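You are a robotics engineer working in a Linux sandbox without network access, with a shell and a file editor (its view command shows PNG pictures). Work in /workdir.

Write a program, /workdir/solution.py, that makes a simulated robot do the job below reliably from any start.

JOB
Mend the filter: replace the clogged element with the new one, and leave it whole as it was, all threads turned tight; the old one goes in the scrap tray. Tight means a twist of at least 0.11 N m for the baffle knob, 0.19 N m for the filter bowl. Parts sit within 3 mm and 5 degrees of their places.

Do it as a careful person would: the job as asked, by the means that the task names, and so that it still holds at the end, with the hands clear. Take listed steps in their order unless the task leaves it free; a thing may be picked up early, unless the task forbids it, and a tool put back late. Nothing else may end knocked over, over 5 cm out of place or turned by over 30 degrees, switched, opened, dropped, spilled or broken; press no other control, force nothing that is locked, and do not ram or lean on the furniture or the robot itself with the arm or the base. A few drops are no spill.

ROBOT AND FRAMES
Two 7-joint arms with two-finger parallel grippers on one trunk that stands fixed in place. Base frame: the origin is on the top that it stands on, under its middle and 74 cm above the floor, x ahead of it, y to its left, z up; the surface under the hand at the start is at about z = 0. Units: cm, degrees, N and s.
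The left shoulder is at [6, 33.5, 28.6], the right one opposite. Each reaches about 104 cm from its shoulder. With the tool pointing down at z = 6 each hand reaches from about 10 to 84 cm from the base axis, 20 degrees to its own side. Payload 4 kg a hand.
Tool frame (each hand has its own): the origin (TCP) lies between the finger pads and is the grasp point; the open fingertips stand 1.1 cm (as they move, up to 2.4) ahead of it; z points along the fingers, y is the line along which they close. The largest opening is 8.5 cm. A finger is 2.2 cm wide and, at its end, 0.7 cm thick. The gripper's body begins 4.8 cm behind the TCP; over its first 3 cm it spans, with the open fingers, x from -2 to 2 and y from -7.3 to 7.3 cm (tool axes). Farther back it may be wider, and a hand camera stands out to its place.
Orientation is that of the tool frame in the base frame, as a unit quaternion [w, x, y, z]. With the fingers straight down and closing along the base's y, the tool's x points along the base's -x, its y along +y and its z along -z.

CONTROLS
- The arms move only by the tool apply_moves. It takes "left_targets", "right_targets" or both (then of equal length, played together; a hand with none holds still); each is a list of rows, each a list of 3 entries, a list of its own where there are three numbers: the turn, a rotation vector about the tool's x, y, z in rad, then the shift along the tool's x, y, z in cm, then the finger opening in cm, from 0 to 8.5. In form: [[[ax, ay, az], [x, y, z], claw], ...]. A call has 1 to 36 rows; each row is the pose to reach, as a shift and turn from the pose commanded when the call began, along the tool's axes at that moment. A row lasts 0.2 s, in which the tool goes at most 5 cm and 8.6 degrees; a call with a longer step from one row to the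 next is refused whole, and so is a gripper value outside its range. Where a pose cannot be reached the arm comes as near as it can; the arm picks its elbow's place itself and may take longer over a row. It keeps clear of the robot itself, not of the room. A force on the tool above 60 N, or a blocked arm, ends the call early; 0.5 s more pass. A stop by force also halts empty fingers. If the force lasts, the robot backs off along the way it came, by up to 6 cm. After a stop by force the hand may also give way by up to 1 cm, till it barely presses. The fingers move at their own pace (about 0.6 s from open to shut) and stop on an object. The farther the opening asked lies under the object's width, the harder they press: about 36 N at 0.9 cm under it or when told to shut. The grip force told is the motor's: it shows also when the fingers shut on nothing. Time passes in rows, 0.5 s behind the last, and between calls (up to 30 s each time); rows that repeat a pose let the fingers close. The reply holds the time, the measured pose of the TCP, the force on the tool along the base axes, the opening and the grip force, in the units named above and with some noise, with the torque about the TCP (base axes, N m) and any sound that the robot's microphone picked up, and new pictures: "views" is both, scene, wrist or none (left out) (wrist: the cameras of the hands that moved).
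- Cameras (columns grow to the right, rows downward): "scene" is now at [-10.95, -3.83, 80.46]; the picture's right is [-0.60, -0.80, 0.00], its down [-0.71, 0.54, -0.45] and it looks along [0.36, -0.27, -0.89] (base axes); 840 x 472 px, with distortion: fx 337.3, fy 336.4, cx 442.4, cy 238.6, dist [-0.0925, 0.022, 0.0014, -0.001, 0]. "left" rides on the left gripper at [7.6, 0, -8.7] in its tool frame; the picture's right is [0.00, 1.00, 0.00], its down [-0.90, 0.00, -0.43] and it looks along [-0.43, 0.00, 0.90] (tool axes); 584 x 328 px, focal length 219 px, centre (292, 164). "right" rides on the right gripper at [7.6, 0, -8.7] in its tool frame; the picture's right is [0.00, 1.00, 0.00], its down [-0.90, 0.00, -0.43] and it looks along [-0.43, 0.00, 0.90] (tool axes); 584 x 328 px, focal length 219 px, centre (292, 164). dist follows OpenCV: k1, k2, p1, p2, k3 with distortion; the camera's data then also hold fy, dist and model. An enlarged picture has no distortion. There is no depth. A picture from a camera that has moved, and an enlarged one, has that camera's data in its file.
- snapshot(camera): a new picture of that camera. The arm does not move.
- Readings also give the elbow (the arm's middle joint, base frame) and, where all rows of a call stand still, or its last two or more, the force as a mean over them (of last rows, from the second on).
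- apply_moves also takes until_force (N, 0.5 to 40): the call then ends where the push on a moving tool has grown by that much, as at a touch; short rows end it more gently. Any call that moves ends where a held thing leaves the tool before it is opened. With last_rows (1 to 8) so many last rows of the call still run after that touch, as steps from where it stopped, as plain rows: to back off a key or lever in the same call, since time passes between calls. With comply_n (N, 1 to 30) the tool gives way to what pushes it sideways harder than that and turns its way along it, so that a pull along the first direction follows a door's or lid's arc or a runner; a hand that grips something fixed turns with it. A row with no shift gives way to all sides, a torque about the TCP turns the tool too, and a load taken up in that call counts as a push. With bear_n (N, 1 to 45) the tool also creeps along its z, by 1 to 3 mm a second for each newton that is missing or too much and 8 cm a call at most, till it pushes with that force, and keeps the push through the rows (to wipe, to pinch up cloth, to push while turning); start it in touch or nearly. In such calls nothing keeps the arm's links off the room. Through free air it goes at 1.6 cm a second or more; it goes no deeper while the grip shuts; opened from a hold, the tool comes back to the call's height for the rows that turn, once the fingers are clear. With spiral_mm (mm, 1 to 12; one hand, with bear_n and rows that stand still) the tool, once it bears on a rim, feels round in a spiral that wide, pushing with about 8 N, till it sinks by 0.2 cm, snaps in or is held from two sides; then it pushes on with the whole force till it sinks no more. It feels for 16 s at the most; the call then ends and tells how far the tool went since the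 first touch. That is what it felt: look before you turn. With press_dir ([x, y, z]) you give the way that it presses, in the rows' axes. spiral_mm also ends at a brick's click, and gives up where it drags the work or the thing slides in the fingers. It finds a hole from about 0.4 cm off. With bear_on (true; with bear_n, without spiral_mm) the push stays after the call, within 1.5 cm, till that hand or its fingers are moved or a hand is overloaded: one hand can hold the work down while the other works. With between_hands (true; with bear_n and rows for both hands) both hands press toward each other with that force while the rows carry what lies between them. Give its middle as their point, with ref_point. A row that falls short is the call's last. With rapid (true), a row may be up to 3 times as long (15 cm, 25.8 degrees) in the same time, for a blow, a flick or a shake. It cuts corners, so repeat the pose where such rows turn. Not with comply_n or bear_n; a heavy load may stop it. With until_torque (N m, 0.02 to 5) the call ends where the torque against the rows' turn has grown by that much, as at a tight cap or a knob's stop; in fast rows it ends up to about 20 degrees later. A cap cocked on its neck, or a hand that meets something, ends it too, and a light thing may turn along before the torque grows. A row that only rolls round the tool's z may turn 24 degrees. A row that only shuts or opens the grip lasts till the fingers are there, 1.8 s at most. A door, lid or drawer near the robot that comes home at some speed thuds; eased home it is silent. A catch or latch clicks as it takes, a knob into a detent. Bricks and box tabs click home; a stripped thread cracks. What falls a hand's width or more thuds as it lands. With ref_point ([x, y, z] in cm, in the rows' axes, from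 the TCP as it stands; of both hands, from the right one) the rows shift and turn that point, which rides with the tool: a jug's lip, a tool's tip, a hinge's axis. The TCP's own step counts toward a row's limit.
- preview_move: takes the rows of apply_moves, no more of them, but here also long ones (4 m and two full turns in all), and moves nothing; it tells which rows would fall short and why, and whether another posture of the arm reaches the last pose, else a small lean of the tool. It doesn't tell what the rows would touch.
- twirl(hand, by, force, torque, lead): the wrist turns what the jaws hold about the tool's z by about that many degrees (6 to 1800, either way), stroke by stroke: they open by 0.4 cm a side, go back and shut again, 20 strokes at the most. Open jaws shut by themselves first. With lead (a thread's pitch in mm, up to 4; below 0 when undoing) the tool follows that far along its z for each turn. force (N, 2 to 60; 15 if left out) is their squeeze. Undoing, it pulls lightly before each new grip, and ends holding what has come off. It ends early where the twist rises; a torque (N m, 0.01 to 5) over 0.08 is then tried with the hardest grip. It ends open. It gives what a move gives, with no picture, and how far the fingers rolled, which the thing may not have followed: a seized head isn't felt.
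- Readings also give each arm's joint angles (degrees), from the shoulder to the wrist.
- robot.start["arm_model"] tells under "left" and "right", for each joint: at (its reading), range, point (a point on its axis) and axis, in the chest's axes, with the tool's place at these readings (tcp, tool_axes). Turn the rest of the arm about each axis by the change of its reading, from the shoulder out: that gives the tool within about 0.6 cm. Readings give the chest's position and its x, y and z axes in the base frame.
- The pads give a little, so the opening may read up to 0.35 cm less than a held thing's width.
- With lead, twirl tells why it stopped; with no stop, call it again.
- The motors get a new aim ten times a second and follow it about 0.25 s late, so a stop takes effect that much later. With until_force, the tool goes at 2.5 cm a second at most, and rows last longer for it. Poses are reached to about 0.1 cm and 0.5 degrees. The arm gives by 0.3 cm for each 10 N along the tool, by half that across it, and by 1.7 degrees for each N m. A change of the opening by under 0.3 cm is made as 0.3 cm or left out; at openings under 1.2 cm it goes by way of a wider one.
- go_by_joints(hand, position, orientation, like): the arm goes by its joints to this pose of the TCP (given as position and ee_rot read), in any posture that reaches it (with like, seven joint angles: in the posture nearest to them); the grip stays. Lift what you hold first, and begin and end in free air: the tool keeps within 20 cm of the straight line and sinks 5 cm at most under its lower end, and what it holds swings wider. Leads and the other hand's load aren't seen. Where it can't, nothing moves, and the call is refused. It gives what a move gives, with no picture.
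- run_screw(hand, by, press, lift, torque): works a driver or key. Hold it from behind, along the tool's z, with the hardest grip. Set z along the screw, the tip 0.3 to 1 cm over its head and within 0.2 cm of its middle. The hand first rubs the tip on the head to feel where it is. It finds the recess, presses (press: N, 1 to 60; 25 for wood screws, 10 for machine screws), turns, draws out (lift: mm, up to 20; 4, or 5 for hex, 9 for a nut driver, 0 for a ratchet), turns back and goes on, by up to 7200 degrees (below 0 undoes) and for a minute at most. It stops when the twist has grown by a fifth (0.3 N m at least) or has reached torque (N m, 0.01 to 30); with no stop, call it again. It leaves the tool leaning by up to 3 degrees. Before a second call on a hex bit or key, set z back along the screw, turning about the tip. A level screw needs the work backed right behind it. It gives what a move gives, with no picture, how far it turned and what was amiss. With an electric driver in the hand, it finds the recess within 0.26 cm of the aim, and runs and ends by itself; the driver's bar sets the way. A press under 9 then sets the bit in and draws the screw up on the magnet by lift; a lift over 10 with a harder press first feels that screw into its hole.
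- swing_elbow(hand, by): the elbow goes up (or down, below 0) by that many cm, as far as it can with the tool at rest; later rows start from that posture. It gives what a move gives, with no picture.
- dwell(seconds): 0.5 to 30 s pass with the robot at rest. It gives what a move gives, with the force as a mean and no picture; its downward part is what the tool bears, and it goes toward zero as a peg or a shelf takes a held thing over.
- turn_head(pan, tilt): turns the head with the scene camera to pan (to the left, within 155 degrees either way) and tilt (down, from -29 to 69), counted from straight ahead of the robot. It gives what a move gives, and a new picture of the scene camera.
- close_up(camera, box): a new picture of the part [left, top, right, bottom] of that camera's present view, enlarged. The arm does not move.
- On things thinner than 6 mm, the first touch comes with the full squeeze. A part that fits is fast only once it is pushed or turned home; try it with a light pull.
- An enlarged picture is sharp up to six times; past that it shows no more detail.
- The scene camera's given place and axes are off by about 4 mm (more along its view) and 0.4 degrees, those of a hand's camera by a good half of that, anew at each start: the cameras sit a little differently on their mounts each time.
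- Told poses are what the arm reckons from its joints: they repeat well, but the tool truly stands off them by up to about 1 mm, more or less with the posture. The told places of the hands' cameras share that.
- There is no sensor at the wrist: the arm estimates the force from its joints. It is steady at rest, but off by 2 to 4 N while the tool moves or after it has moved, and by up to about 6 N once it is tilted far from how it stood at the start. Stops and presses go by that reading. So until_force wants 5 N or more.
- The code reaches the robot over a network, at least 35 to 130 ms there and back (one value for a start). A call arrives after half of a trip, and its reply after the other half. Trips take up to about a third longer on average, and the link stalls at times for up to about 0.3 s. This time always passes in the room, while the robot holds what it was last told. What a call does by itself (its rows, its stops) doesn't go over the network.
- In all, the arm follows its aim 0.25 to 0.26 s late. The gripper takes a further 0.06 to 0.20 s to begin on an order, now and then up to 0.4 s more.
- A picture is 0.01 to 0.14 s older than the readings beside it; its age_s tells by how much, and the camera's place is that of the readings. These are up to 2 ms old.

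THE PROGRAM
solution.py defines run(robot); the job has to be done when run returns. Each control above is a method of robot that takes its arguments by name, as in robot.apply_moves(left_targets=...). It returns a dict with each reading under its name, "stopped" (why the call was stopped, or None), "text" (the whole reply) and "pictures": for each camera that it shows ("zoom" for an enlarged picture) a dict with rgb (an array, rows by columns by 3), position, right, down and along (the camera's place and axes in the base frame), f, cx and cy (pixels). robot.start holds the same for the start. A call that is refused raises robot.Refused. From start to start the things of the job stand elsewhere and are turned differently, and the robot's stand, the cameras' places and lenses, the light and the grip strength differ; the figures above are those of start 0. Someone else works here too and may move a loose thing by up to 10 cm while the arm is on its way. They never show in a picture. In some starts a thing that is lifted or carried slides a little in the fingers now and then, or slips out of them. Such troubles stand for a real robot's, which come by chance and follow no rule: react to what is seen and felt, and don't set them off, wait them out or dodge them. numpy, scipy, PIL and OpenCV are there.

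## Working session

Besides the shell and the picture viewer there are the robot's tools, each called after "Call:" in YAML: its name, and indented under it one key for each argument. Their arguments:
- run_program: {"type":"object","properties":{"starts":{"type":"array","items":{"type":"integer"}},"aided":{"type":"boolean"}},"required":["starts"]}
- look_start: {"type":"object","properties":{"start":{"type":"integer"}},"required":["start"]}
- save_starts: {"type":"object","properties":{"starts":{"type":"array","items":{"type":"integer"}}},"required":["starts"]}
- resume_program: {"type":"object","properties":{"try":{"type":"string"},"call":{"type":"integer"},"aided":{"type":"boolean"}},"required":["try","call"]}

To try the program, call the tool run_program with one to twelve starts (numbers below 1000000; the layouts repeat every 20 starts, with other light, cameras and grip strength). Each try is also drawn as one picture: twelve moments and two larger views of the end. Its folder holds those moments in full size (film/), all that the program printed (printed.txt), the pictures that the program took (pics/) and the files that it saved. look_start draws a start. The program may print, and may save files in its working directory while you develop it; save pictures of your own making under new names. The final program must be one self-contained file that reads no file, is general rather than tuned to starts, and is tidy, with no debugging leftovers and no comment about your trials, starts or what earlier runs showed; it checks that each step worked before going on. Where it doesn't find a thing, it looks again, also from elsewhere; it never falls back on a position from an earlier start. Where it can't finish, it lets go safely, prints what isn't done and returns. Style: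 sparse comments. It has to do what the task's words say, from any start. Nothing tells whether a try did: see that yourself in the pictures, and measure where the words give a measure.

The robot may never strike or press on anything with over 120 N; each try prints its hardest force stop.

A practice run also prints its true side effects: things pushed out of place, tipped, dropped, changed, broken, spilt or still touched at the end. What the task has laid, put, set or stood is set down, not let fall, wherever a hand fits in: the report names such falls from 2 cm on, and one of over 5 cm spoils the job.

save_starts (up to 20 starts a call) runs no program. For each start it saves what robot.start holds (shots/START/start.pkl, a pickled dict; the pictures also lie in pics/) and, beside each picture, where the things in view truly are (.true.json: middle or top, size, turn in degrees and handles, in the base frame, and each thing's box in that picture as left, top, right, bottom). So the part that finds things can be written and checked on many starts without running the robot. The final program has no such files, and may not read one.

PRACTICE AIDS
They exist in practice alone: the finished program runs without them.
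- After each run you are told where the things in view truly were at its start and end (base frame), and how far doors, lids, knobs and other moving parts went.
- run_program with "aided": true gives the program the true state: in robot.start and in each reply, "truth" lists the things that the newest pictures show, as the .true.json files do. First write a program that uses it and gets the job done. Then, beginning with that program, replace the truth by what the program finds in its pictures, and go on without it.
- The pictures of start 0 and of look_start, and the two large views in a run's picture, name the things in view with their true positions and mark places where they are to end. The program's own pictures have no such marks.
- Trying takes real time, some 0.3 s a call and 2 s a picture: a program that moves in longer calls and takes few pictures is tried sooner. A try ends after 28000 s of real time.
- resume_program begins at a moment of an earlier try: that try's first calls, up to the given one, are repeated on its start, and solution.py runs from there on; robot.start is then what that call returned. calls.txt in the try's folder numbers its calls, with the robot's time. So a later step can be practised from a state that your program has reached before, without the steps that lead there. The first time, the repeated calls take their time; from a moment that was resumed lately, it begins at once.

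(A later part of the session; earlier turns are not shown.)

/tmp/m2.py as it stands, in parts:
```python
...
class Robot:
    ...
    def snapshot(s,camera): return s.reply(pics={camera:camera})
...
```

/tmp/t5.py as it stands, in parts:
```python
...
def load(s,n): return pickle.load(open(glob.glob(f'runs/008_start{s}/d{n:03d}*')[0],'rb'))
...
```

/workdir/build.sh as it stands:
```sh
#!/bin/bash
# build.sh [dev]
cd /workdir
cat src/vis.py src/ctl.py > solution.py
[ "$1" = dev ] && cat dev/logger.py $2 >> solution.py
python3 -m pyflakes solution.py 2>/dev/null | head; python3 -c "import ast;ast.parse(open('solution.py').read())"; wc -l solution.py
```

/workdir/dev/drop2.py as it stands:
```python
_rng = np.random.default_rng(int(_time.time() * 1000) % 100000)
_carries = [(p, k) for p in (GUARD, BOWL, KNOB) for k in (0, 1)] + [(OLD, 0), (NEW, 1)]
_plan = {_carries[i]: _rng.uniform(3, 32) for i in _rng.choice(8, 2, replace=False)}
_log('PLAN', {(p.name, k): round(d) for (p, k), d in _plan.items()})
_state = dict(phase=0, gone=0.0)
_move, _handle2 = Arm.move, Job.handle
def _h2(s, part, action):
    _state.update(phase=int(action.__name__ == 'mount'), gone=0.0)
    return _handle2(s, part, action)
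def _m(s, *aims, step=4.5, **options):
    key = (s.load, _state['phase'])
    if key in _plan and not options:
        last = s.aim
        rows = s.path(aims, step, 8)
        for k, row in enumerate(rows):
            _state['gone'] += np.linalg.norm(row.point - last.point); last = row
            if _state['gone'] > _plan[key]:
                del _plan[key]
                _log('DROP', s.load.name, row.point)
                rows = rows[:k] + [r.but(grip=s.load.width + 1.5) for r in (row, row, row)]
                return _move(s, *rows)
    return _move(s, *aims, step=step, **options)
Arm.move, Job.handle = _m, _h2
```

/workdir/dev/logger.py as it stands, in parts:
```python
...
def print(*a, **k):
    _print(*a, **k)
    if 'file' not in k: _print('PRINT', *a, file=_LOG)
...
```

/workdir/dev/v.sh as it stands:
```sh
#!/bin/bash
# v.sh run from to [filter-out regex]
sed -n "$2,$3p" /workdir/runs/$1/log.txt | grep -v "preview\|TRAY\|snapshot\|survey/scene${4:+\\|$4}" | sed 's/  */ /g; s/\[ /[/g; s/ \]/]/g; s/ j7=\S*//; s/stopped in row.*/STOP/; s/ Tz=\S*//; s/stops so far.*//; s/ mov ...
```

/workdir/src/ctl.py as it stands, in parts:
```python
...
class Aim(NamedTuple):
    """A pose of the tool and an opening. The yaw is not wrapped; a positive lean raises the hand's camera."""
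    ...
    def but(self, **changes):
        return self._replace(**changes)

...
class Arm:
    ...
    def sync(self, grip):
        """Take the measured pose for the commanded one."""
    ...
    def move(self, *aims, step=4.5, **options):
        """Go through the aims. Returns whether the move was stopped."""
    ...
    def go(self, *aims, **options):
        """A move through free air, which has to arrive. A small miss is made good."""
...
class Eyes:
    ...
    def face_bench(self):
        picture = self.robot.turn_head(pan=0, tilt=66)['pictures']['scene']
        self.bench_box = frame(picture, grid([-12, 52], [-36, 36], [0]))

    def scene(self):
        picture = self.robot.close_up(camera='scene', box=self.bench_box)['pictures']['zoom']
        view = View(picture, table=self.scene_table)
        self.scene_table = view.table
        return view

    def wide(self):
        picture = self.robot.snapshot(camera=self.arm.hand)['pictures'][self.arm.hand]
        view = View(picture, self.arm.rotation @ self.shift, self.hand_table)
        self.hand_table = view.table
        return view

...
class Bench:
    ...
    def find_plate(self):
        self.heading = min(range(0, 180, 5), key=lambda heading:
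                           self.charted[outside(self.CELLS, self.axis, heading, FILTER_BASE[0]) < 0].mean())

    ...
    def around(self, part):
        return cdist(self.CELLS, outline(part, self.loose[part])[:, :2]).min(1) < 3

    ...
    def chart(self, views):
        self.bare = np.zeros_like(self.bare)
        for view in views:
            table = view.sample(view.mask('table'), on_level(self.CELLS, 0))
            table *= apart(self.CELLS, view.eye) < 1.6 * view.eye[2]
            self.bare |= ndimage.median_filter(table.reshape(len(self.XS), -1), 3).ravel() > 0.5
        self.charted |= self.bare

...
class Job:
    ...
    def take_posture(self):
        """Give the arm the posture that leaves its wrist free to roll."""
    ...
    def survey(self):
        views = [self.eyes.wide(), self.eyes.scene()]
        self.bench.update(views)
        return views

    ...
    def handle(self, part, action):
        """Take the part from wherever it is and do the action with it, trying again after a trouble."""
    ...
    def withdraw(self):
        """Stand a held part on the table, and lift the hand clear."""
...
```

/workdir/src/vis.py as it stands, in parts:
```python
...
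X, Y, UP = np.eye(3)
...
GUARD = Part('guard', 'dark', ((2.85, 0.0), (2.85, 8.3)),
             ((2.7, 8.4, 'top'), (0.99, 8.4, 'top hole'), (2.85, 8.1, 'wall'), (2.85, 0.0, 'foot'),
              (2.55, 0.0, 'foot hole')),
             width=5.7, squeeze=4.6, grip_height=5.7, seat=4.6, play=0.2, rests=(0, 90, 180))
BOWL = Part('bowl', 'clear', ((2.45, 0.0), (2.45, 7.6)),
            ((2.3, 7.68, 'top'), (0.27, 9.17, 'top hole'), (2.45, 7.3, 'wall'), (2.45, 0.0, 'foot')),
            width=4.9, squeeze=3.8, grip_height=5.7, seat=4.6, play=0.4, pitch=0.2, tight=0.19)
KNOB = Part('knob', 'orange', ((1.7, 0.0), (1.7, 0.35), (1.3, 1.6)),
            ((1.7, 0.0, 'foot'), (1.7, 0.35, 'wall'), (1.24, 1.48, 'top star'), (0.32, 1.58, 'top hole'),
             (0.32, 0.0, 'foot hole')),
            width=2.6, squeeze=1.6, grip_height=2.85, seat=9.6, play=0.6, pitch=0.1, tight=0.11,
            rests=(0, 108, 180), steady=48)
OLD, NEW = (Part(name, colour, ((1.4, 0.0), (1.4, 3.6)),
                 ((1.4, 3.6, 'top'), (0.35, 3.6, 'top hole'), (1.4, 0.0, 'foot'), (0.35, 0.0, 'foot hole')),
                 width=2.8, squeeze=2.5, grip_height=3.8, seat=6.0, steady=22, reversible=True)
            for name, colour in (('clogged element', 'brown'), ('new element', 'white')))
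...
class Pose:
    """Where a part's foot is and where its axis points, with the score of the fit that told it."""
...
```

```bash
cd /workdir && for s in 1 2 3; do python3 dev/mock.py $s 0.01 2>&1 | tail -3; done; sed 's/^_plan = .*/_plan = {(KNOB, 0): 16.0}/' dev/drop2.py > dev/dropK.py; sed 's/^_plan = .*/_plan = {(BOWL, 0): 24.0}/' dev/drop2.py > dev/dropB.py; ./build.sh dev dev/dropK.py
```

```text
The guard: it slipped out of the fingers.
The filter is mended.
633.9407172269742 384 {'clogg': ([31.0, -19.0, 0.4], None), 'knob': ([21.0, -2.0, 9.6], 1), 'bowl': ([21.0, -2.0, 4.6], 1), 'guard': ([21.0, -2.0, 4.6], 1), 'new e': ([21.0, -2.0, 6.0], None)}
The knob: it slipped out of the fingers.
The filter is mended.
566.4484095346592 321 {'clogg': ([31.0, -19.0, 0.4], None), 'knob': ([21.0, -2.0, 9.6], 1), 'bowl': ([21.0, -2.0, 4.6], 1), 'guard': ([21.0, -2.0, 4.6], 1), 'new e': ([21.0, -2.0, 6.0], None)}
The guard: it slipped out of the fingers.
The filter is mended.
630.2022556885113 384 {'clogg': ([31.0, -19.0, 0.4], None), 'knob': ([21.0, -2.0, 9.6], 1), 'bowl': ([21.0, -2.0, 4.6], 1), 'guard': ([21.0, -2.0, 4.6], 1), 'new e': ([21.0, -2.0, 6.0], None)}
1455 solution.py
```

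Call:
run_program:
  starts: [394]
  aided: true

```text
start 394: the program ran to its end; ended at 656 s after 432 calls; force stops 0; side effects: none; picture: runs/026_start394/film.png
truly, at the start (base frame, cm): new element middle [30.2, -2.9, 1.8], turned 152.0 degrees; filter bowl middle [21.0, -12.0, 9.2], turned -90.0 degrees; bowl guard middle [21.0, -12.0, 8.8], turned -90.0 degrees; scrap tray top [26.4, -27.6, 0.4], turned -69.0 degrees; leaflet middle [51.3, -23.0, 13.3], turned -98.0 degrees; scrap tray middle [26.4, -27.6, 1.4], turned -69.0 degrees
truly, at the end (base frame, cm): new element middle [21.0, -12.0, 7.8], turned -164.0 degrees; baffle knob middle [21.0, -12.0, 10.4], turned -42.0 degrees; filter bowl middle [21.0, -12.0, 9.2], turned -16.0 degrees; bowl guard middle [21.0, -12.0, 8.8], turned -91.0 degrees; clogged element middle [26.3, -27.8, 2.2], turned -93.0 degrees; scrap tray top [26.4, -27.6, 0.4], turned -69.0 degrees; scrap tray middle [26.4, -27.6, 1.4], turned -69.0 degrees; leaflet middle [51.3, -23.0, 13.3], turned -98.0 degrees; push-in bulb middle [40.5, 40.5, 3.2], turned -90.0 degrees; push-in bulb middle [40.5, 34.7, 3.2], turned -90.0 degrees; leaflet middle [56.9, 50.0, 13.3], turned -90.0 degrees; socket sleeve middle [33.5, 40.2, 1.3], turned -90.0 degrees; push-in bulb middle [40.5, 28.9, 3.2], turned -90.0 degrees; pendant stem middle [29.0, 52.0, 11.6], turned -90.0 degrees; socket sleeve middle [33.8, 34.4, 1.3], turned -90.0 degrees; spacer ring middle [25.5, 40.5, 0.5], turned -90.0 degrees
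The knob: it slipped out of the fingers.
The knob: the fingers cannot get down to it.
The knob: it was askew in the fingers.
The filter is mended.
time 656.0
```

```bash
cd /workdir && n=$(grep -n DROP runs/026_start394/log.txt | cut -d: -f1); W=170 dev/v.sh 026_start394 $n $((n+170)) "FIT"
```

```text
DROP knob [25.92 -5.58 9.5]
126 t=218.0 set_down/travel/_m p=[25.99 -5.56 9.45] yaw=-14 F=[-2.1 -0.5 -1.4] w=4.06 g=0.1 
PRINT The knob: it slipped out of the fingers.
127 t=219.5 recover/let_go/_m p=[25.99 -5.56 9.45] yaw=-14 F=[-0.3 -0.8 -1.4] w=3.78 g=0.2 
128 t=220.2 _h/recover/_m p=[25.99 -5.56 9.45] yaw=-14 F=[-0.2 -0.8 -1.3] w=3.78 g=0.1 
129 t=225.0 height_on_filter/travel/_m p=[20.93 -11.89 15.58] yaw=-150 F=[0.4 -0.5 -0.5] w=4.77 g=0.1 
130 close_up _h/recover/height_on_filter/close 
134 t=226.8 locate/travel/_m p=[26.06 -5.5 15.98] yaw=-165 F=[-0.9 0.2 -0.3] w=4.77 g=0.0 
 GUESS knob [([26.8, -8.4], 0, 0.87), ([19.6, -20.0], 0, 0.27)] [20.9, -12.0, 14.0]
 GUESS knob [([26.8, -8.4], 0, 0.87), ([19.6, -20.0], 0, 0.27)] [20.9, -12.0, 14.0]
138 t=228.9 examine/travel/_m p=[26.82 -8.38 5.97] yaw=-165 F=[0.2 0.6 -1.9] w=4.77 g=0.1 
139 close_up pick_up/locate/examine/close 
 CHOSE (array([26.46, -8.15, 1.6]), 180, 0, 0.82)
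141 t=232.5 pick_up/travel/_m p=[26.51 -8.13 7.79] yaw=180 F=[0.2 0.8 -0.9] w=5.7 g=0.0 
142 t=233.2 pick_up/reach_down/_m p=[26.5 -8.14 7.79] yaw=180 F=[0.2 0.8 -0.8] w=5.7 g=0.0 
143 t=235.9 pick_up/reach_down/lower/_m p=[26.53 -8.19 3.55] yaw=180 F=[0.1 0.1 0.6] w=5.7 g=0.7  STOP
144 t=236.7 pick_up/reach_down/lower/_m p=[26.4 -8.12 4.06] yaw=-180 F=[-0.1 0.6 -1.8] w=5.7 g=0.0 
145 t=237.8 pick_up/reach_down/lower/_m p=[26.43 -8.11 3.59] yaw=-180 F=[-0.1 0.3 -0.2] w=5.7 g=0.1  STOP
PRINT The knob: the fingers cannot get down to it.
146 t=238.9 recover/let_go/_m p=[26.41 -8.17 3.9] yaw=180 F=[-0.8 -0.1 7.1] w=3.84 g=2.0 
147 t=240.1 _h/recover/_m p=[26.46 -8.12 7.52] yaw=180 F=[0.2 -0.4 -1.6] w=3.78 g=0.1 
148 t=242.0 height_on_filter/travel/_m p=[20.94 -11.99 15.61] yaw=-150 F=[-0.2 0.3 -0.7] w=4.77 g=0.0 
149 close_up _h/recover/height_on_filter/close 
153 t=243.8 locate/travel/_m p=[26.57 -8.2 15.97] yaw=-150 F=[0.1 1.3 -1.] w=4.77 g=0.0 
 GUESS knob [([27.8, -10.1], 108, 0.92), ([15.3, -16.3], 108, 0.18)] [28.7, -9.6, 0.8]
 GUESS knob [([27.8, -10.1], 108, 0.92), ([15.3, -16.3], 108, 0.18)] [28.7, -9.6, 0.8]
157 t=248.7 examine/travel/_m p=[28.41 -9.58 5.95] yaw=-30 F=[-1. 0.8 0.6] w=4.77 g=0.0 
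158 close_up pick_up/locate/examine/close 
 CHOSE (array([28.6, -9.5, 1.6]), 180, 0, 0.83)
160 t=253.4 pick_up/travel/_m p=[28.41 -9.39 7.8] yaw=-30 F=[-0.5 -0.8 -1.1] w=5.7 g=0.0 
161 t=254.1 pick_up/reach_down/_m p=[28.4 -9.4 7.79] yaw=-30 F=[-0.4 -0.8 -1.2] w=5.7 g=0.1 
162 t=256.9 pick_up/reach_down/lower/_m p=[28.38 -9.33 2.74] yaw=-30 F=[-0.6 0.2 -1.7] w=5.7 g=0.1  
163 t=258.0 pick_up/grasp/_m p=[28.38 -9.32 2.74] yaw=-30 F=[-0.7 0.7 -1.7] w=3.26 g=41.3 
164 t=259.8 pick_up/lower/_m p=[28.39 -9.39 5.68] yaw=-31 F=[-1.4 0.3 -2.5] w=3.26 g=40.6  
165 close_up _h/pick_up/inspect_load/close 
173 t=272.0 set_down/travel/_m p=[20.98 12.98 7.86] yaw=175 F=[-0.6 -1. -0.5] w=3.26 g=40.8 
174 t=273.3 set_down/travel/_m p=[20.39 14.42 6.03] yaw=165 F=[-0.8 -1.5 -1.6] w=3.26 g=40.8 
175 close_up park/set_down/inspect_load/close 
176 t=274.5 park/set_down/_m p=[20.39 14.42 6.04] yaw=165 F=[-0.9 -1.5 -1.6] w=3.26 g=40.5 
177 t=278.5 park/set_down/lower/_m p=[20.41 14.47 2.46] yaw=165 F=[-0.7 -1.4 -0.6] w=3.26 g=40.9  STOP
178 t=279.6 park/set_down/let_go/_m p=[20.42 14.47 2.46] yaw=165 F=[-1.1 -1.8 -0.3] w=4.48 g=0.1 
179 t=280.8 park/set_down/_m p=[20.45 14.46 6.] yaw=165 F=[-2. -1.4 -2.] w=4.48 g=0.0 
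181 t=283.8 examine/travel/_m p=[22. 14.04 6.04] yaw=-150 F=[-1.4 -0.5 -0.1] w=4.86 g=0.0 
182 close_up _h/park/examine/close 
 CHOSE (array([21.27, 14.03, 1.73]), 108, -12, 0.75)
== clogged element scrap stroke [-274.69 45.31] axis [20.91 -11.95] shift [0.14 -0.01 0.11]
190 t=289.7 free_wrist/take_posture/_m p=[25.14 14.11 42.01] yaw=-150 F=[0.1 0.8 -0.6] w=4.86 g=0.0 
191 t=302.6 _h/free_wrist/take_posture/go_by_joints p=[35.99 -13.99 39.99] yaw=-150 F=[-0.3 1.4 -1.6] w=4.86 g=0.1 {'hand': 'right', 'position': [36, -14, 40], 'orientati
194 t=305.5 take_off/travel/_m p=[20.86 -11.89 15.13] yaw=-150 F=[-0.9 0.4 -0.4] w=4.86 g=0.2 
195 t=306.2 take_off/reach_down/_m p=[20.91 -11.9 15.15] yaw=-150 F=[-0.4 0.6 -1.] w=4.86 g=0.1 
196 t=309.0 take_off/reach_down/lower/_m p=[20.81 -11.95 9.8] yaw=-150 F=[0.4 0.9 -0.4] w=4.86 g=0.0  
197 t=310.1 take_off/grasp/_m p=[20.83 -11.98 9.81] yaw=-150 F=[0.2 -1.2 -0.8] w=2.82 g=19.2 
198 t=312.4 _h/take_off/_m p=[20.85 -11.99 12.33] yaw=-150 F=[-0.2 0.2 -1.] w=2.82 g=19.0  
199 t=313.8 take_off/_m p=[20.87 -11.94 17.04] yaw=-150 F=[-0.8 0. -3.6] w=2.82 g=18.7 
200 close_up _h/take_off/inspect_load/close 
202 t=317.6 scrap/travel/_m p=[26.22 -27.21 12.43] yaw=-150 F=[-0.3 0. -1.2] w=2.82 g=18.4 
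206 t=319.5 set_down/travel/_m p=[26.86 -27.46 7.97] yaw=-150 F=[-1.7 0.1 -1.5] w=2.82 g=19.1 
207 close_up scrap/set_down/inspect_load/close 
208 t=320.6 scrap/set_down/_m p=[26.86 -27.47 7.98] yaw=-150 F=[-1.7 0.2 -1.5] w=2.82 g=19.4 
209 t=324.4 scrap/set_down/lower/_m p=[26.84 -27.46 4.45] yaw=-150 F=[-1.9 1. -0.8] w=2.82 g=18.7  STOP
210 t=325.6 scrap/set_down/let_go/_m p=[26.92 -27.47 4.43] yaw=-150 F=[-0.7 1.2 -0.2] w=4.0 g=0.0 
211 t=326.7 scrap/set_down/_m p=[26.89 -27.44 8.37] yaw=-150 F=[1. 0.8 -2.5] w=4.0 g=0.0 
213 t=328.2 locate/travel/_m p=[26.74 -27.62 16.05] yaw=-150 F=[0. 1.4 -1.9] w=4.99 g=0.1 
 GUESS clogged element [([26.0, -28.0], 0, 0.92), ([34.0, -31.6], 0, 0.2), ([24.6, -36.8], 90, 0.14)] [26.3, -27.8, 2.2]
217 t=330.1 examine/travel/_m p=[26.02 -27.95 8.43] yaw=-150 F=[-0.8 2.2 -0.6] w=4.99 g=0.0 
218 close_up scrap/locate/examine/close 
 CHOSE (array([26.25, -27.76, 0.4]), 0, 0, 0.86)
== new element mount stroke [-274.69 45.31] axis [20.91 -11.95] shift [0.14 -0.01 0.11]
222 t=333.2 locate/travel/_m p=[30.49 -2.38 16.11] yaw=-135 F=[0.5 2.7 -1.1] w=4.99 g=0.1 
 GUESS knob [([20.8, 14.0], 108, 0.95), ([20.0, -20.0], 0, 0.38), ([14.0, -20.3], 108, 0.17)] [22.0, 13.8, 1.5]
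 GUESS new element [([30.0, -2.8], 0, 0.99), ([34.8, -16.8], 0, 0.33), ([35.4, -12.0], 90, 0.31), ([22.7, -7.8], 90, 0.25)] [30.3, -2.8, 1.8]
226 t=336.8 examine/travel/_m p=[30.03 -2.79 8.08] yaw=165 F=[-0.5 2.7 0.1] w=4.99 g=0.1 
227 close_up pick_up/locate/examine/close 
 CHOSE (array([30.2 , -2.76, 0.]), 0, 0, 0.7)
229 t=338.1 pick_up/reach_down/_m p=[30.23 -2.78 8.08] yaw=165 F=[-0.4 0.9 -0.3] w=4.99 g=0.1 
230 t=340.4 pick_up/reach_down/lower/_m p=[30.27 -2.75 3.87] yaw=165 F=[0.1 0. -0.6] w=4.99 g=0.0  
231 t=341.6 pick_up/grasp/_m p=[30.28 -2.74 3.89] yaw=165 F=[0. -0.1 -0.5] w=2.72 g=19.5 
232 t=343.3 pick_up/lower/_m p=[30.23 -2.77 6.93] yaw=165 F=[-0.5 0.5 -1.3] w=2.72 g=19.9  
233 close_up _h/pick_up/inspect_load/close 
236 t=347.4 put_on/travel/_m p=[20.99 -11.92 17.1] yaw=-150 F=[0. 0.5 -2.1] w=2.72 g=19.3 
237 close_up mount/put_on/inspect_load/close 
238 t=348.9 mount/put_on/_m p=[20.98 -11.9 15.21] yaw=-150 F=[-0.5 0.6 -0.1] w=2.72 g=19.6 
239 t=349.7 mount/put_on/_m p=[20.97 -11.9 15.23] yaw=-150 F=[-0.7 1.1 -0.2] w=2.72 g=19.7 
240 t=356.0 mount/put_on/lower/_m p=[21.07 -11.95 9.84] yaw=-150 F=[-0.8 0.5 -0.2] w=2.72 g=19.5  STOP
241 t=357.1 mount/let_go/_m p=[21.03 -11.91 9.84] yaw=-150 F=[-0.5 1.8 -1.6] w=4.03 g=0.0 
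242 t=358.3 height_on_filter/travel/_m p=[20.86 -11.9 14.14] yaw=-150 F=[0.1 1.7 -1.1] w=5.06 g=0.1 
243 close_up _h/mount/height_on_filter/close 
== knob mount stroke [-274.69 45.31] axis [20.91 -11.95] shift [0.14 -0.01 0.11]
247 t=360.8 locate/travel/_m p=[21.48 14.06 15.97] yaw=-150 F=[-0.4 1.8 -1.1] w=4.74 g=0.1 
```

```bash
cd /workdir && grep "^==" runs/025_start394/log.txt | head -3; sed -n 124,130p runs/025_start394/calls.txt | cut -c1-150; cat > dev/res394.py <<'EOF'
def _run(robot):
    robot.start = dict(robot.start, pictures=robot.snapshot(camera='right')['pictures'])
    job = Job(robot); arm, bench = job.arm, job.bench
    arm.sync(4.0); job.eyes.face_bench(); job.eyes.shift = np.array([0.14, -0.01, 0.11]); bench.axis = np.array([20.91, -11.95])
    arm.move(arm.aim.but(z=32)); job.take_posture(); bench.chart([job.eyes.scene()])
    arm.go(Aim(*bench.axis, 32, -240, 0, 8.5)); bench.chart([job.eyes.wide(), job.eyes.scene()]); bench.find_plate()
    bench.stack = {OLD: 6.0}
    bench.loose = {NEW: Pose(np.array([30.2, -2.8, 0]), UP), BOWL: Pose(np.array([33.9, -12.1, 0]), UP), GUARD: Pose(np.array([21.2, 3.0, 0]), UP), KNOB: Pose(np.array([26., -5.6, 0]), UP)}
    for p in bench.loose: bench.charted |= bench.around(p)
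    job.survey()
    job.handle(KNOB, job.park)
    job.withdraw()
EOF
./build.sh dev dev/res394.py
```

```text
== guard park stroke None axis [ 20.93 -11.96] shift [ 0.12 -0.02  0.13]
== bowl park stroke [-274.73   45.27] axis [ 20.93 -11.96] shift [ 0.12 -0.02  0.13]
== knob park stroke [-274.73   45.27] axis [ 20.93 -11.96] shift [ 0.12 -0.02  0.13]
124 213.0 s preview_move
125 213.1 s preview_move
126 216.8 s apply_moves
127 218.3 s apply_moves
128 219.0 s apply_moves
129 223.8 s apply_moves
130 223.8 s close_up
1444 solution.py
```

Call:
resume_program:
  try: "025_start394"
  call: 128
  aided: true

```text
start 394: the program ran to its end; ended at 338 s after 118 calls; force stops 0; side effects: none; picture: runs/027_start394/film.png
truly, at the start (base frame, cm): new element middle [30.2, -2.9, 1.8], turned 152.0 degrees; filter bowl middle [21.0, -12.0, 9.2], turned -90.0 degrees; bowl guard middle [21.0, -12.0, 8.8], turned -90.0 degrees; scrap tray top [26.4, -27.6, 0.4], turned -69.0 degrees; leaflet middle [51.3, -23.0, 13.3], turned -98.0 degrees; scrap tray middle [26.4, -27.6, 1.4], turned -69.0 degrees
truly, at the end (base frame, cm): swirl ring middle [21.0, -12.0, 5.3], turned -90.0 degrees; new element middle [32.1, 2.8, 1.8], turned 110.0 degrees; baffle knob middle [15.7, 11.9, 0.8], turned -145.0 degrees; filter bowl middle [33.9, -12.1, 4.6], turned -15.0 degrees; bowl guard middle [21.2, 3.0, 4.2], turned -90.0 degrees; clogged element middle [21.0, -12.0, 7.8], turned -90.0 degrees; scrap tray top [26.4, -27.6, 0.4], turned -69.0 degrees; socket sleeve middle [34.4, 22.8, 1.3], turned -90.0 degrees; spacer ring middle [28.2, 29.1, 0.5], turned -90.0 degrees; socket sleeve middle [34.1, 28.6, 1.3], turned -90.0 degrees; push-in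 bulb middle [40.5, 23.1, 3.2], turned -90.0 degrees; spacer ring middle [26.6, 34.8, 0.5], turned -90.0 degrees; bell collar middle [16.7, 37.8, 0.7], turned -90.0 degrees; push-in bulb middle [40.5, 40.5, 3.2], turned -90.0 degrees; push-in bulb middle [40.5, 34.7, 3.2], turned -90.0 degrees; push-in bulb middle [40.5, 28.9, 3.2], turned -90.0 degrees
The knob: the fingers cannot get down to it.
The knob: the fingers had no room round it.
time 337.8
```

```bash
cd /workdir && grep "^==" runs/025_start397/log.txt | head -3; python3 -c "
import pickle,glob
d=pickle.load(open(sorted(glob.glob('runs/025_start397/d07*.pkl'))[1],'rb'))
for t in d['truth']: print({k:t[k] for k in t if k in ('name','centre','top','tilt')})" | grep -i "element\|bowl\|knob"; sed -n 66,70p runs/025_start397/calls.txt
```

```text
== guard park stroke None axis [26.03 -1.98] shift [-0.18 -0.41 -0.28]
== bowl park stroke [-272.44   47.56] axis [26.03 -1.98] shift [-0.18 -0.41 -0.28]
{'name': 'new element', 'centre': [26.2, 10.1, 1.8], 'tilt': 0}
{'name': 'baffle knob', 'centre': [26.0, -2.0, 10.4], 'tilt': 0}
{'name': 'filter bowl', 'centre': [4.2, 22.6, 2.4], 'tilt': 90}
{'name': 'bowl guard', 'centre': [37.0, -9.0, 4.2], 'tilt': 0}
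{'name': 'clogged element', 'centre': [26.0, -2.0, 7.8], 'tilt': 0}
66 100.9 s preview_move
67 105.8 s apply_moves
68 107.3 s apply_moves
69 108.4 s apply_moves
70 111.8 s apply_moves
```

```bash
cd /workdir && cat > dev/res397.py <<'EOF'
def _run(robot):
    robot.start = dict(robot.start, pictures=robot.snapshot(camera='right')['pictures'])
    job = Job(robot); arm, bench = job.arm, job.bench
    arm.sync(6.0); job.eyes.face_bench(); job.eyes.shift = np.array([-0.18, -0.41, -0.28]); bench.axis = np.array([26.03, -1.98])
    arm.move(arm.aim.but(z=32)); job.take_posture(); bench.chart([job.eyes.scene()])
    arm.go(Aim(*bench.axis, 32, -240, 0, 8.5)); bench.chart([job.eyes.wide(), job.eyes.scene()]); bench.find_plate()
    bench.stack = {OLD: 6.0, KNOB: 9.6}
    bench.loose = {NEW: Pose(np.array([26.2, 10.1, 0]), UP), BOWL: Pose(np.array([20.2, 5.1, 0]), UP), GUARD: Pose(np.array([37, -9.0, 0]), UP)}
    for p in bench.loose: bench.charted |= bench.around(p)
    job.survey()
    job.handle(BOWL, job.park)
    job.withdraw()
EOF
./build.sh dev dev/res397.py
```

```text
1444 solution.py
```

Call:
resume_program:
  try: "025_start397"
  call: 69
  aided: true

```text
start 397: the program ran to its end; ended at 209 s after 204 calls; force stops 0; side effects: none; picture: runs/028_start397/film.png
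truly, at the start (base frame, cm): new element middle [26.2, 10.1, 1.8], turned -75.0 degrees; baffle knob middle [26.0, -2.0, 10.4], turned -90.0 degrees; filter bowl middle [26.0, -2.0, 9.2], turned -90.0 degrees; bowl guard middle [26.0, -2.0, 8.8], turned -90.0 degrees; scrap tray top [15.7, -7.5, 0.4], turned -90.0 degrees; leaflet middle [54.8, 2.6, 13.3], turned -75.0 degrees; push-in bulb middle [45.5, 33.1, 3.2], turned -90.0 degrees; socket sleeve middle [39.4, 32.8, 1.3], turned -90.0 degrees; scrap tray middle [15.7, -7.5, 1.4], turned -90.0 degrees; push-in bulb middle [45.5, 38.9, 3.2], turned -90.0 degrees
truly, at the end (base frame, cm): swirl ring middle [26.0, -2.0, 5.3], turned -90.0 degrees; new element middle [26.2, 10.1, 1.8], turned -75.0 degrees; baffle knob middle [26.0, -2.0, 10.4], turned -90.0 degrees; filter bowl middle [18.3, 12.1, 4.6], turned 176.0 degrees; bowl guard middle [37.0, -9.0, 4.2], turned -91.0 degrees; clogged element middle [26.0, -2.0, 7.8], turned -90.0 degrees; scrap tray top [15.7, -7.5, 0.4], turned -90.0 degrees; scrap tray middle [15.7, -7.5, 1.4], turned -90.0 degrees; push-in bulb middle [45.5, 44.7, 3.2], turned -90.0 degrees; push-in bulb middle [45.5, 38.9, 3.2], turned -90.0 degrees; push-in bulb middle [45.5, 50.5, 3.2], turned -90.0 degrees; socket sleeve middle [39.4, 32.8, 1.3], turned -90.0 degrees; push-in bulb middle [45.5, 33.1, 3.2], turned -90.0 degrees; socket sleeve middle [38.8, 44.4, 1.3], turned -90.0 degrees; socket sleeve middle [39.1, 38.6, 1.3], turned -90.0 degrees; socket sleeve middle [38.5, 50.2, 1.3], turned -90.0 degrees
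The bowl: the fingers had no room round it.
time 208.5
```

```bash
cd /workdir && ./build.sh dev dev/drop2.py
```

```text
1455 solution.py
```

Call:
run_program:
  starts: [501,505,508,511,513,515,516,519]
  aided: true

```text
start 501: the program ran to its end; ended at 676 s after 441 calls; force stops 0; side effects: none; picture: runs/029_start501/film.png
truly, at the start (base frame, cm): new element middle [28.8, 5.7, 1.8], turned 101.0 degrees; baffle knob middle [21.0, 3.0, 10.4], turned -90.0 degrees; filter bowl middle [21.0, 3.0, 9.2], turned -90.0 degrees; bowl guard middle [21.0, 3.0, 8.8], turned -90.0 degrees; scrap tray top [22.3, -15.2, 0.4], turned -105.0 degrees; leaflet middle [52.0, -2.7, 13.3], turned -74.0 degrees; scrap tray middle [22.3, -15.2, 1.4], turned -105.0 degrees; push-in bulb middle [40.5, 38.1, 3.2], turned -90.0 degrees
truly, at the end (base frame, cm): swirl ring middle [21.0, 3.0, 5.3], turned -90.0 degrees; new element middle [21.0, 3.0, 7.8], turned 132.0 degrees; baffle knob middle [21.0, 3.0, 10.4], turned 124.0 degrees; filter bowl middle [21.0, 3.0, 9.2], turned -28.0 degrees; bowl guard middle [21.0, 3.0, 8.8], turned -163.0 degrees; clogged element middle [21.9, -15.5, 2.2], turned -89.0 degrees; scrap tray top [22.3, -15.2, 0.4], turned -105.0 degrees; scrap tray middle [22.3, -15.2, 1.4], turned -105.0 degrees; leaflet middle [52.0, -2.7, 13.3], turned -74.0 degrees; push-in bulb middle [40.5, 43.9, 3.2], turned -90.0 degrees; push-in bulb middle [40.5, 38.1, 3.2], turned -90.0 degrees; push-in bulb middle [40.5, 49.7, 3.2], turned -90.0 degrees; socket sleeve middle [34.1, 43.6, 1.3], turned -90.0 degrees; socket sleeve middle [34.4, 37.8, 1.3], turned -90.0 degrees; push-in bulb middle [40.5, 55.5, 3.2],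 turned -90.0 degrees; socket sleeve middle [33.8, 49.4, 1.3], turned -90.0 degrees
The guard: the fingers cannot get down to it.
The guard: it slipped out of the fingers.
The guard: it slipped out of the fingers.
The guard: it was askew in the fingers.
The filter is mended.
time 675.8

start 505: the program ran to its end; ended at 609 s after 400 calls; force stops 0; side effects: none; picture: runs/029_start505/film.png
truly, at the start (base frame, cm): new element middle [36.7, 1.1, 1.8], turned 42.0 degrees; baffle knob middle [26.0, -7.0, 10.4], turned -90.0 degrees; filter bowl middle [26.0, -7.0, 9.2], turned -90.0 degrees; bowl guard middle [26.0, -7.0, 8.8], turned -90.0 degrees; scrap tray top [29.2, -24.0, 0.4], turned -83.0 degrees; leaflet middle [55.4, -10.8, 13.3], turned -85.0 degrees; scrap tray middle [29.2, -24.0, 1.4], turned -83.0 degrees; push-in bulb middle [45.5, 28.1, 3.2], turned -90.0 degrees; socket sleeve middle [39.4, 27.8, 1.3], turned -90.0 degrees; push-in bulb middle [45.5, 33.9, 3.2], turned -90.0 degrees; socket sleeve middle [39.1, 33.6, 1.3], turned -90.0 degrees; spacer ring middle [33.2, 34.1, 0.5], turned -90.0 degrees
truly, at the end (base frame, cm): new element middle [26.0, -7.1, 7.8], turned 27.0 degrees; baffle knob middle [26.0, -7.0, 10.4], turned -115.0 degrees; filter bowl middle [26.0, -7.0, 9.2], turned 148.0 degrees; bowl guard middle [26.0, -7.0, 8.8], turned -90.0 degrees; clogged element middle [29.6, -25.4, 2.2], turned -90.0 degrees; scrap tray top [29.6, -24.9, 0.4], turned -87.0 degrees; scrap tray middle [29.6, -24.9, 1.4], turned -87.0 degrees; leaflet middle [55.4, -10.8, 13.3], turned -85.0 degrees; push-in bulb middle [45.5, 39.7, 3.2], turned -90.0 degrees; push-in bulb middle [45.5, 45.5, 3.2],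 turned -90.0 degrees; push-in bulb middle [45.5, 33.9, 3.2], turned -90.0 degrees; socket sleeve middle [38.8, 39.4, 1.3], turned -90.0 degrees; socket sleeve middle [38.5, 45.2, 1.3], turned -90.0 degrees; socket sleeve middle [39.1, 33.6, 1.3], turned -90.0 degrees; spacer ring middle [31.6, 39.8, 0.5], turned -90.0 degrees; spacer ring middle [30.5, 45.5, 0.5], turned -90.0 degrees
The bowl: it slipped out of the fingers.
The knob: it slipped out of the fingers.
The filter is mended.
time 609.4

start 508: the program ran to its end; ended at 691 s after 439 calls; force stops 1, the hardest at 60 N; side effects: none; picture: runs/029_start508/film.png
truly, at the start (base frame, cm): new element middle [29.1, 10.8, 1.8], turned 111.0 degrees; baffle knob middle [26.0, -2.0, 10.4], turned -90.0 degrees; filter bowl middle [26.0, -2.0, 9.2], turned -90.0 degrees; bowl guard middle [26.0, -2.0, 8.8], turned -90.0 degrees; clogged element middle [26.0, -2.0, 7.8], turned -90.0 degrees; scrap tray top [33.4, -25.3, 0.4], turned -123.0 degrees; scrap tray middle [33.4, -25.3, 1.4], turned -123.0 degrees; leaflet middle [55.8, 2.0, 13.3], turned -101.0 degrees
truly, at the end (base frame, cm): new element middle [26.0, -2.0, 7.8], turned 111.0 degrees; baffle knob middle [26.0, -2.0, 10.4], turned 153.0 degrees; filter bowl middle [26.0, -2.0, 9.2], turned -19.0 degrees; bowl guard middle [26.0, -2.0, 8.8], turned -90.0 degrees; clogged element middle [33.5, -25.9, 2.2], turned -45.0 degrees; scrap tray top [33.4, -25.3, 0.4], turned -123.0 degrees; scrap tray middle [33.4, -25.3, 1.4], turned -123.0 degrees; push-in bulb middle [45.5, 44.7, 3.2], turned -90.0 degrees; push-in bulb middle [45.5, 38.9, 3.2], turned -90.0 degrees; push-in bulb middle [45.5, 50.5, 3.2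], turned -90.0 degrees; push-in bulb middle [45.5, 33.1, 3.2], turned -90.0 degrees; socket sleeve middle [38.8, 44.4, 1.3], turned -90.0 degrees; socket sleeve middle [39.1, 38.6, 1.3], turned -90.0 degrees; leaflet middle [55.8, 2.0, 13.3], turned -101.0 degrees; socket sleeve middle [38.5, 50.2, 1.3], turned -90.0 degrees; spacer ring middle [33.2, 39.1, 0.5], turned -90.0 degrees
The clogged element: it slipped out of the fingers.
The filter is mended.
time 690.5

start 511: the program ran to its end; ended at 844 s after 697 calls; force stops 0; side effects: none; picture: runs/029_start511/film.png
truly, at the start (base frame, cm): new element middle [17.7, 10.1, 1.8], turned -106.0 degrees; baffle knob middle [26.0, -2.0, 10.4], turned -90.0 degrees; filter bowl middle [26.0, -2.0, 9.2], turned -90.0 degrees; bowl guard middle [26.0, -2.0, 8.8], turned -90.0 degrees; scrap tray top [25.9, -19.8, 0.4], turned -94.0 degrees; leaflet middle [54.6, 1.4, 13.3], turned -85.0 degrees; scrap tray middle [25.9, -19.8, 1.4], turned -94.0 degrees; push-in bulb middle [45.5, 33.1, 3.2], turned -90.0 degrees
truly, at the end (base frame, cm): swirl ring middle [26.0, -2.1, 5.3], turned -90.0 degrees; new element middle [24.1, 35.4, 1.4], turned -171.0 degrees; baffle knob middle [39.8, -17.4, 0.8], turned -82.0 degrees; filter bowl middle [16.9, 8.9, 4.6], turned -56.0 degrees; bowl guard middle [27.0, 13.1, 4.2], turned -91.0 degrees; clogged element middle [26.0, -19.8, 2.2], turned -93.0 degrees; scrap tray top [25.9, -19.8, 0.4], turned -94.0 degrees; leaflet middle [56.2, 1.1, 13.3], turned -81.0 degrees; scrap tray middle [25.9, -19.8, 1.4], turned -94.0 degrees; push-in bulb middle [45.5, 44.7, 3.2], turned -90.0 degrees; push-in bulb middle [45.5, 38.9, 3.2],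 turned -90.0 degrees; socket sleeve middle [39.4, 32.8, 1.3], turned -90.0 degrees; push-in bulb middle [45.5, 50.5, 3.2], turned -90.0 degrees; push-in bulb middle [45.5, 33.1, 3.2], turned -90.0 degrees; socket sleeve middle [38.8, 44.4, 1.3], turned -90.0 degrees; socket sleeve middle [39.1, 38.6, 1.3], turned -90.0 degrees
The new element: it slipped out of the fingers.
The new element: it slipped out of the fingers.
The new element: the fingers did not close on it.
The new element: the fingers did not close on it.
The new element: the fingers cannot get down to it.
The new element: the fingers cannot get down to it.
The new element: the fingers cannot get down to it.
The new element: the fingers cannot get down to it.
The bowl: the fingers had no room round it.
The new element: the fingers had no room round it.
The new element: the fingers cannot get down to it.
The new element: the fingers did not close on it.
The new element: the fingers had no room round it.
The new element: the fingers had no room round it.
The new element: the fingers had no room round it.
The new element: the fingers had no room round it.
The new element: the fingers had no room round it.
The new element: the fingers did not close on it.
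The new element: the fingers had no room round it.
Stopped: the new element keeps giving trouble. Not done: put in the new element, screw on the knob, screw on the bowl, put back the guard, scrap the clogged element.
time 844.1

start 513: the program ran to its end; ended at 371 s after 587 calls; force stops 0; side effects: trap element old is still touched; picture: runs/029_start513/film.png
truly, at the start (base frame, cm): new element middle [31.2, 6.0, 1.8], turned 7.0 degrees; baffle knob middle [21.0, 3.0, 10.4], turned -90.0 degrees; filter bowl middle [21.0, 3.0, 9.2], turned -90.0 degrees; bowl guard middle [21.0, 3.0, 8.8], turned -90.0 degrees; scrap tray top [21.4, -21.5, 0.4], turned -128.0 degrees; leaflet middle [48.4, -0.7, 13.3], turned -84.0 degrees; scrap tray middle [21.4, -21.5, 1.4], turned -128.0 degrees; push-in bulb middle [40.5, 38.1, 3.2], turned -90.0 degrees; socket sleeve middle [34.4, 37.8, 1.3], turned -90.0 degrees
truly, at the end (base frame, cm): swirl ring middle [21.0, 2.9, 5.3], turned -90.0 degrees; new element middle [31.2, 6.0, 1.8], turned 7.0 degrees; baffle knob middle [22.0, 18.1, 0.8], turned 173.0 degrees; filter bowl middle [12.0, 15.0, 4.6], turned -27.0 degrees; bowl guard middle [32.1, -4.8, 4.2], turned -77.0 degrees; clogged element middle [16.2, -21.8, 9.6], turned -80.0 degrees; scrap tray top [21.9, -21.2, 0.4], turned -130.0 degrees; scrap tray middle [21.9, -21.2, 1.4], turned -130.0 degrees; leaflet middle [48.4, -0.7, 13.3], turned -84.0 degrees; push-in bulb middle [40.5, 43.9, 3.2], turned -90.0 degrees; push-in bulb middle [40.5, 38.1, 3.2], turned -90.0 degrees; push-in bulb middle [40.5, 49.7, 3.2], turned -90.0 degrees; socket sleeve middle [34.1, 43.6, 1.3], turned -90.0 degrees; socket sleeve middle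 [34.4, 37.8, 1.3], turned -90.0 degrees; push-in bulb middle [40.5, 55.5, 3.2], turned -90.0 degrees; socket sleeve middle [33.8, 49.4, 1.3], turned -90.0 degrees
The clogged element: it slipped out of the fingers.
The clogged element: there is no place for it within reach.
The clogged element: there is no place for it within reach.
The clogged element: there is no place for it within reach.
The clogged element: there is no place for it within reach.
The clogged element: there is no place for it within reach.
The clogged element: the hand did not get there.
The clogged element: there is no place for it within reach.
The clogged element: the hand did not get there.
The clogged element: there is no place for it within reach.
The clogged element: the hand did not get there.
The clogged element: there is no place for it within reach.
The clogged element: the hand did not get there.
The clogged element: there is no place for it within reach.
The clogged element: the hand did not get there.
The clogged element: there is no place for it within reach.
The clogged element: the hand did not get there.
The clogged element: there is no place for it within reach.
Stopped: the clogged element keeps giving trouble. Not done: take out the clogged element, put in the new element, screw on the knob, screw on the bowl, put back the guard, scrap the clogged element.
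While letting go: the hand did not get there.
While letting go: the hand did not get there.
While letting go: the hand did not get there.
time 370.8

start 515: the program ran to its end; ended at 206 s after 750 calls; force stops 0; side effects: none; picture: runs/029_start515/film.png
truly, at the start (base frame, cm): new element middle [29.7, -1.6, 1.8], turned -130.0 degrees; filter bowl middle [21.0, 3.0, 9.2], turned -90.0 degrees; bowl guard middle [21.0, 3.0, 8.8], turned -90.0 degrees; scrap tray top [19.5, -13.1, 0.4], turned -108.0 degrees; leaflet middle [48.2, 4.8, 13.3], turned -94.0 degrees; push-in bulb middle [40.5, 38.1, 3.2], turned -90.0 degrees; scrap tray middle [19.5, -13.1, 1.4], turned -108.0 degrees; socket sleeve middle [34.4, 37.8, 1.3], turned -90.0 degrees; push-in bulb middle [40.5, 43.9, 3.2], turned -90.0 degrees; socket sleeve middle [34.1, 43.6, 1.3], turned -90.0 degrees
truly, at the end (base frame, cm): swirl ring middle [21.0, 3.0, 5.3], turned -90.0 degrees; new element middle [29.7, -1.6, 1.8], turned -130.0 degrees; baffle knob middle [21.0, 3.0, 10.4], turned -90.0 degrees; filter bowl middle [21.0, 3.0, 9.2], turned -90.0 degrees; bowl guard middle [21.4, 42.4, 2.8], turned 179.0 degrees; clogged element middle [21.0, 3.0, 7.8], turned -90.0 degrees; scrap tray top [19.5, -13.1, 0.4], turned -108.0 degrees; leaflet middle [48.2, 4.8, 13.3], turned -94.0 degrees; scrap tray middle [19.5, -13.1, 1.4], turned -108.0 degrees; push-in bulb middle [40.5, 43.9, 3.2], turned -90.0 degrees; push-in bulb middle [40.5, 38.1, 3.2], turned -90.0 degrees; push-in bulb middle [40.5, 49.7, 3.2], turned -90.0 degrees; socket sleeve middle [34.1, 43.6, 1.3], turned -90.0 degrees; socket sleeve middle [34.4, 37.8, 1.3], turned -90.0 degrees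; push-in bulb middle [40.5, 55.5, 3.2], turned -90.0 degrees; socket sleeve middle [33.8, 49.4, 1.3], turned -90.0 degrees
The guard: it slipped out of the fingers.
Stopped: the guard cannot be found. Not done: take off the guard, unscrew the bowl, unscrew the knob, take out the clogged element, put in the new element, screw on the knob, screw on the bowl, put back the guard, scrap the clogged element.
time 206.2

start 516: the program ran to its end; ended at 609 s after 403 calls; force stops 0; side effects: none; picture: runs/029_start516/film.png
truly, at the start (base frame, cm): new element middle [32.7, 5.6, 1.8], turned 122.0 degrees; baffle knob middle [26.0, -2.0, 10.4], turned -90.0 degrees; filter bowl middle [26.0, -2.0, 9.2], turned -90.0 degrees; bowl guard middle [26.0, -2.0, 8.8], turned -90.0 degrees; clogged element middle [26.0, -2.0, 7.8], turned -90.0 degrees; scrap tray top [26.0, -26.1, 0.4], turned -106.0 degrees; leaflet middle [54.4, -3.5, 13.3], turned -82.0 degrees; scrap tray middle [26.0, -26.1, 1.4], turned -106.0 degrees; push-in bulb middle [45.5, 33.1, 3.2], turned -90.0 degrees; socket sleeve middle [39.4, 32.8, 1.3], turned -90.0 degrees; push-in bulb middle [45.5, 38.9, 3.2], turned -90.0 degrees; socket sleeve middle [39.1, 38.6, 1.3], turned -90.0 degrees; spacer ring middle [33.2, 39.1, 0.5], turned -90.0 degrees
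truly, at the end (base frame, cm): swirl ring middle [26.0, -2.1, 5.3], turned -91.0 degrees; new element middle [26.0, -2.0, 7.8], turned 136.0 degrees; baffle knob middle [26.0, -2.0, 10.4], turned 133.0 degrees; filter bowl middle [26.1, 7.8, 2.7], turned 4.0 degrees; bowl guard middle [37.0, -9.1, 4.2], turned -90.0 degrees; clogged element middle [25.7, -26.7, 2.2], turned -12.0 degrees; scrap tray top [26.0, -26.2, 0.4], turned -106.0 degrees; scrap tray middle [26.0, -26.2, 1.4], turned -106.0 degrees; push-in bulb middle [45.5, 44.7, 3.2], turned -90.0 degrees; push-in bulb middle [45.5, 38.9, 3.2], turned -90.0 degrees; push-in bulb middle [45.5, 50.5, 3.2], turned -90.0 degrees; push-in bulb middle [45.5, 33.1, 3.2], turned -90.0 degrees; socket sleeve middle [38.8, 44.4, 1.3], turned -90.0 degrees; socket sleeve middle [39.1, 38.6, 1.3], turned -90.0 degrees; socket sleeve middle [38.5, 50.2, 1.3], turned -90.0 degrees; spacer ring middle [33.2, 39.1, 0.5], turned -90.0 degrees
The clogged element: it slipped out of the fingers.
The bowl: it slipped out of the fingers.
Stopped: the bowl cannot be found. Not done: screw on the bowl, put back the guard, scrap the clogged element.
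time 608.5

start 519: the program ran to its end; ended at 644 s after 432 calls; force stops 0; side effects: none; picture: runs/029_start519/film.png
truly, at the start (base frame, cm): new element middle [30.1, 15.2, 1.8], turned 180.0 degrees; filter bowl middle [21.0, 3.0, 9.2], turned -90.0 degrees; bowl guard middle [21.0, 3.0, 8.8], turned -90.0 degrees; scrap tray top [28.1, -15.8, 0.4], turned -92.0 degrees; leaflet middle [55.4, 0.8, 13.3], turned -84.0 degrees; scrap tray middle [28.1, -15.8, 1.4], turned -92.0 degrees; push-in bulb middle [40.5, 38.1, 3.2], turned -90.0 degrees; socket sleeve middle [34.4, 37.8, 1.3], turned -90.0 degrees; push-in bulb middle [40.5, 43.9, 3.2], turned -90.0 degrees; socket sleeve middle [34.1, 43.6, 1.3], turned -90.0 degrees
truly, at the end (base frame, cm): swirl ring middle [21.0, 3.0, 5.3], turned -90.0 degrees; new element middle [21.0, 3.1, 7.8], turned 180.0 degrees; baffle knob middle [21.0, 3.0, 10.4], turned 30.0 degrees; filter bowl middle [21.0, 3.0, 9.2], turned -27.0 degrees; bowl guard middle [21.0, 3.0, 8.8], turned -93.0 degrees; clogged element middle [28.2, -15.7, 2.2], turned -90.0 degrees; scrap tray top [28.1, -15.8, 0.4], turned -92.0 degrees; scrap tray middle [28.1, -15.8, 1.4], turned -92.0 degrees; push-in bulb middle [40.5, 43.9, 3.2], turned -90.0 degrees; push-in bulb middle [40.5, 38.1, 3.2], turned -90.0 degrees; push-in bulb middle [40.5, 49.7, 3.2], turned -90.0 degrees; leaflet middle [55.4, 0.8, 13.3], turned -84.0 degrees; socket sleeve middle [34.1, 43.6, 1.3], turned -90.0 degrees; socket sleeve middle [34.4, 37.8, 1.3], turned -90.0 degrees; push-in bulb middle [40.5, 55.5, 3.2], turned -90.0 degrees; socket sleeve middle [33.8, 49.4, 1.3], turned -90.0 degrees
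The guard: it slipped out of the fingers.
The knob: it slipped out of the fingers.
The knob: it was askew in the fingers.
The filter is mended.
time 644.1
```

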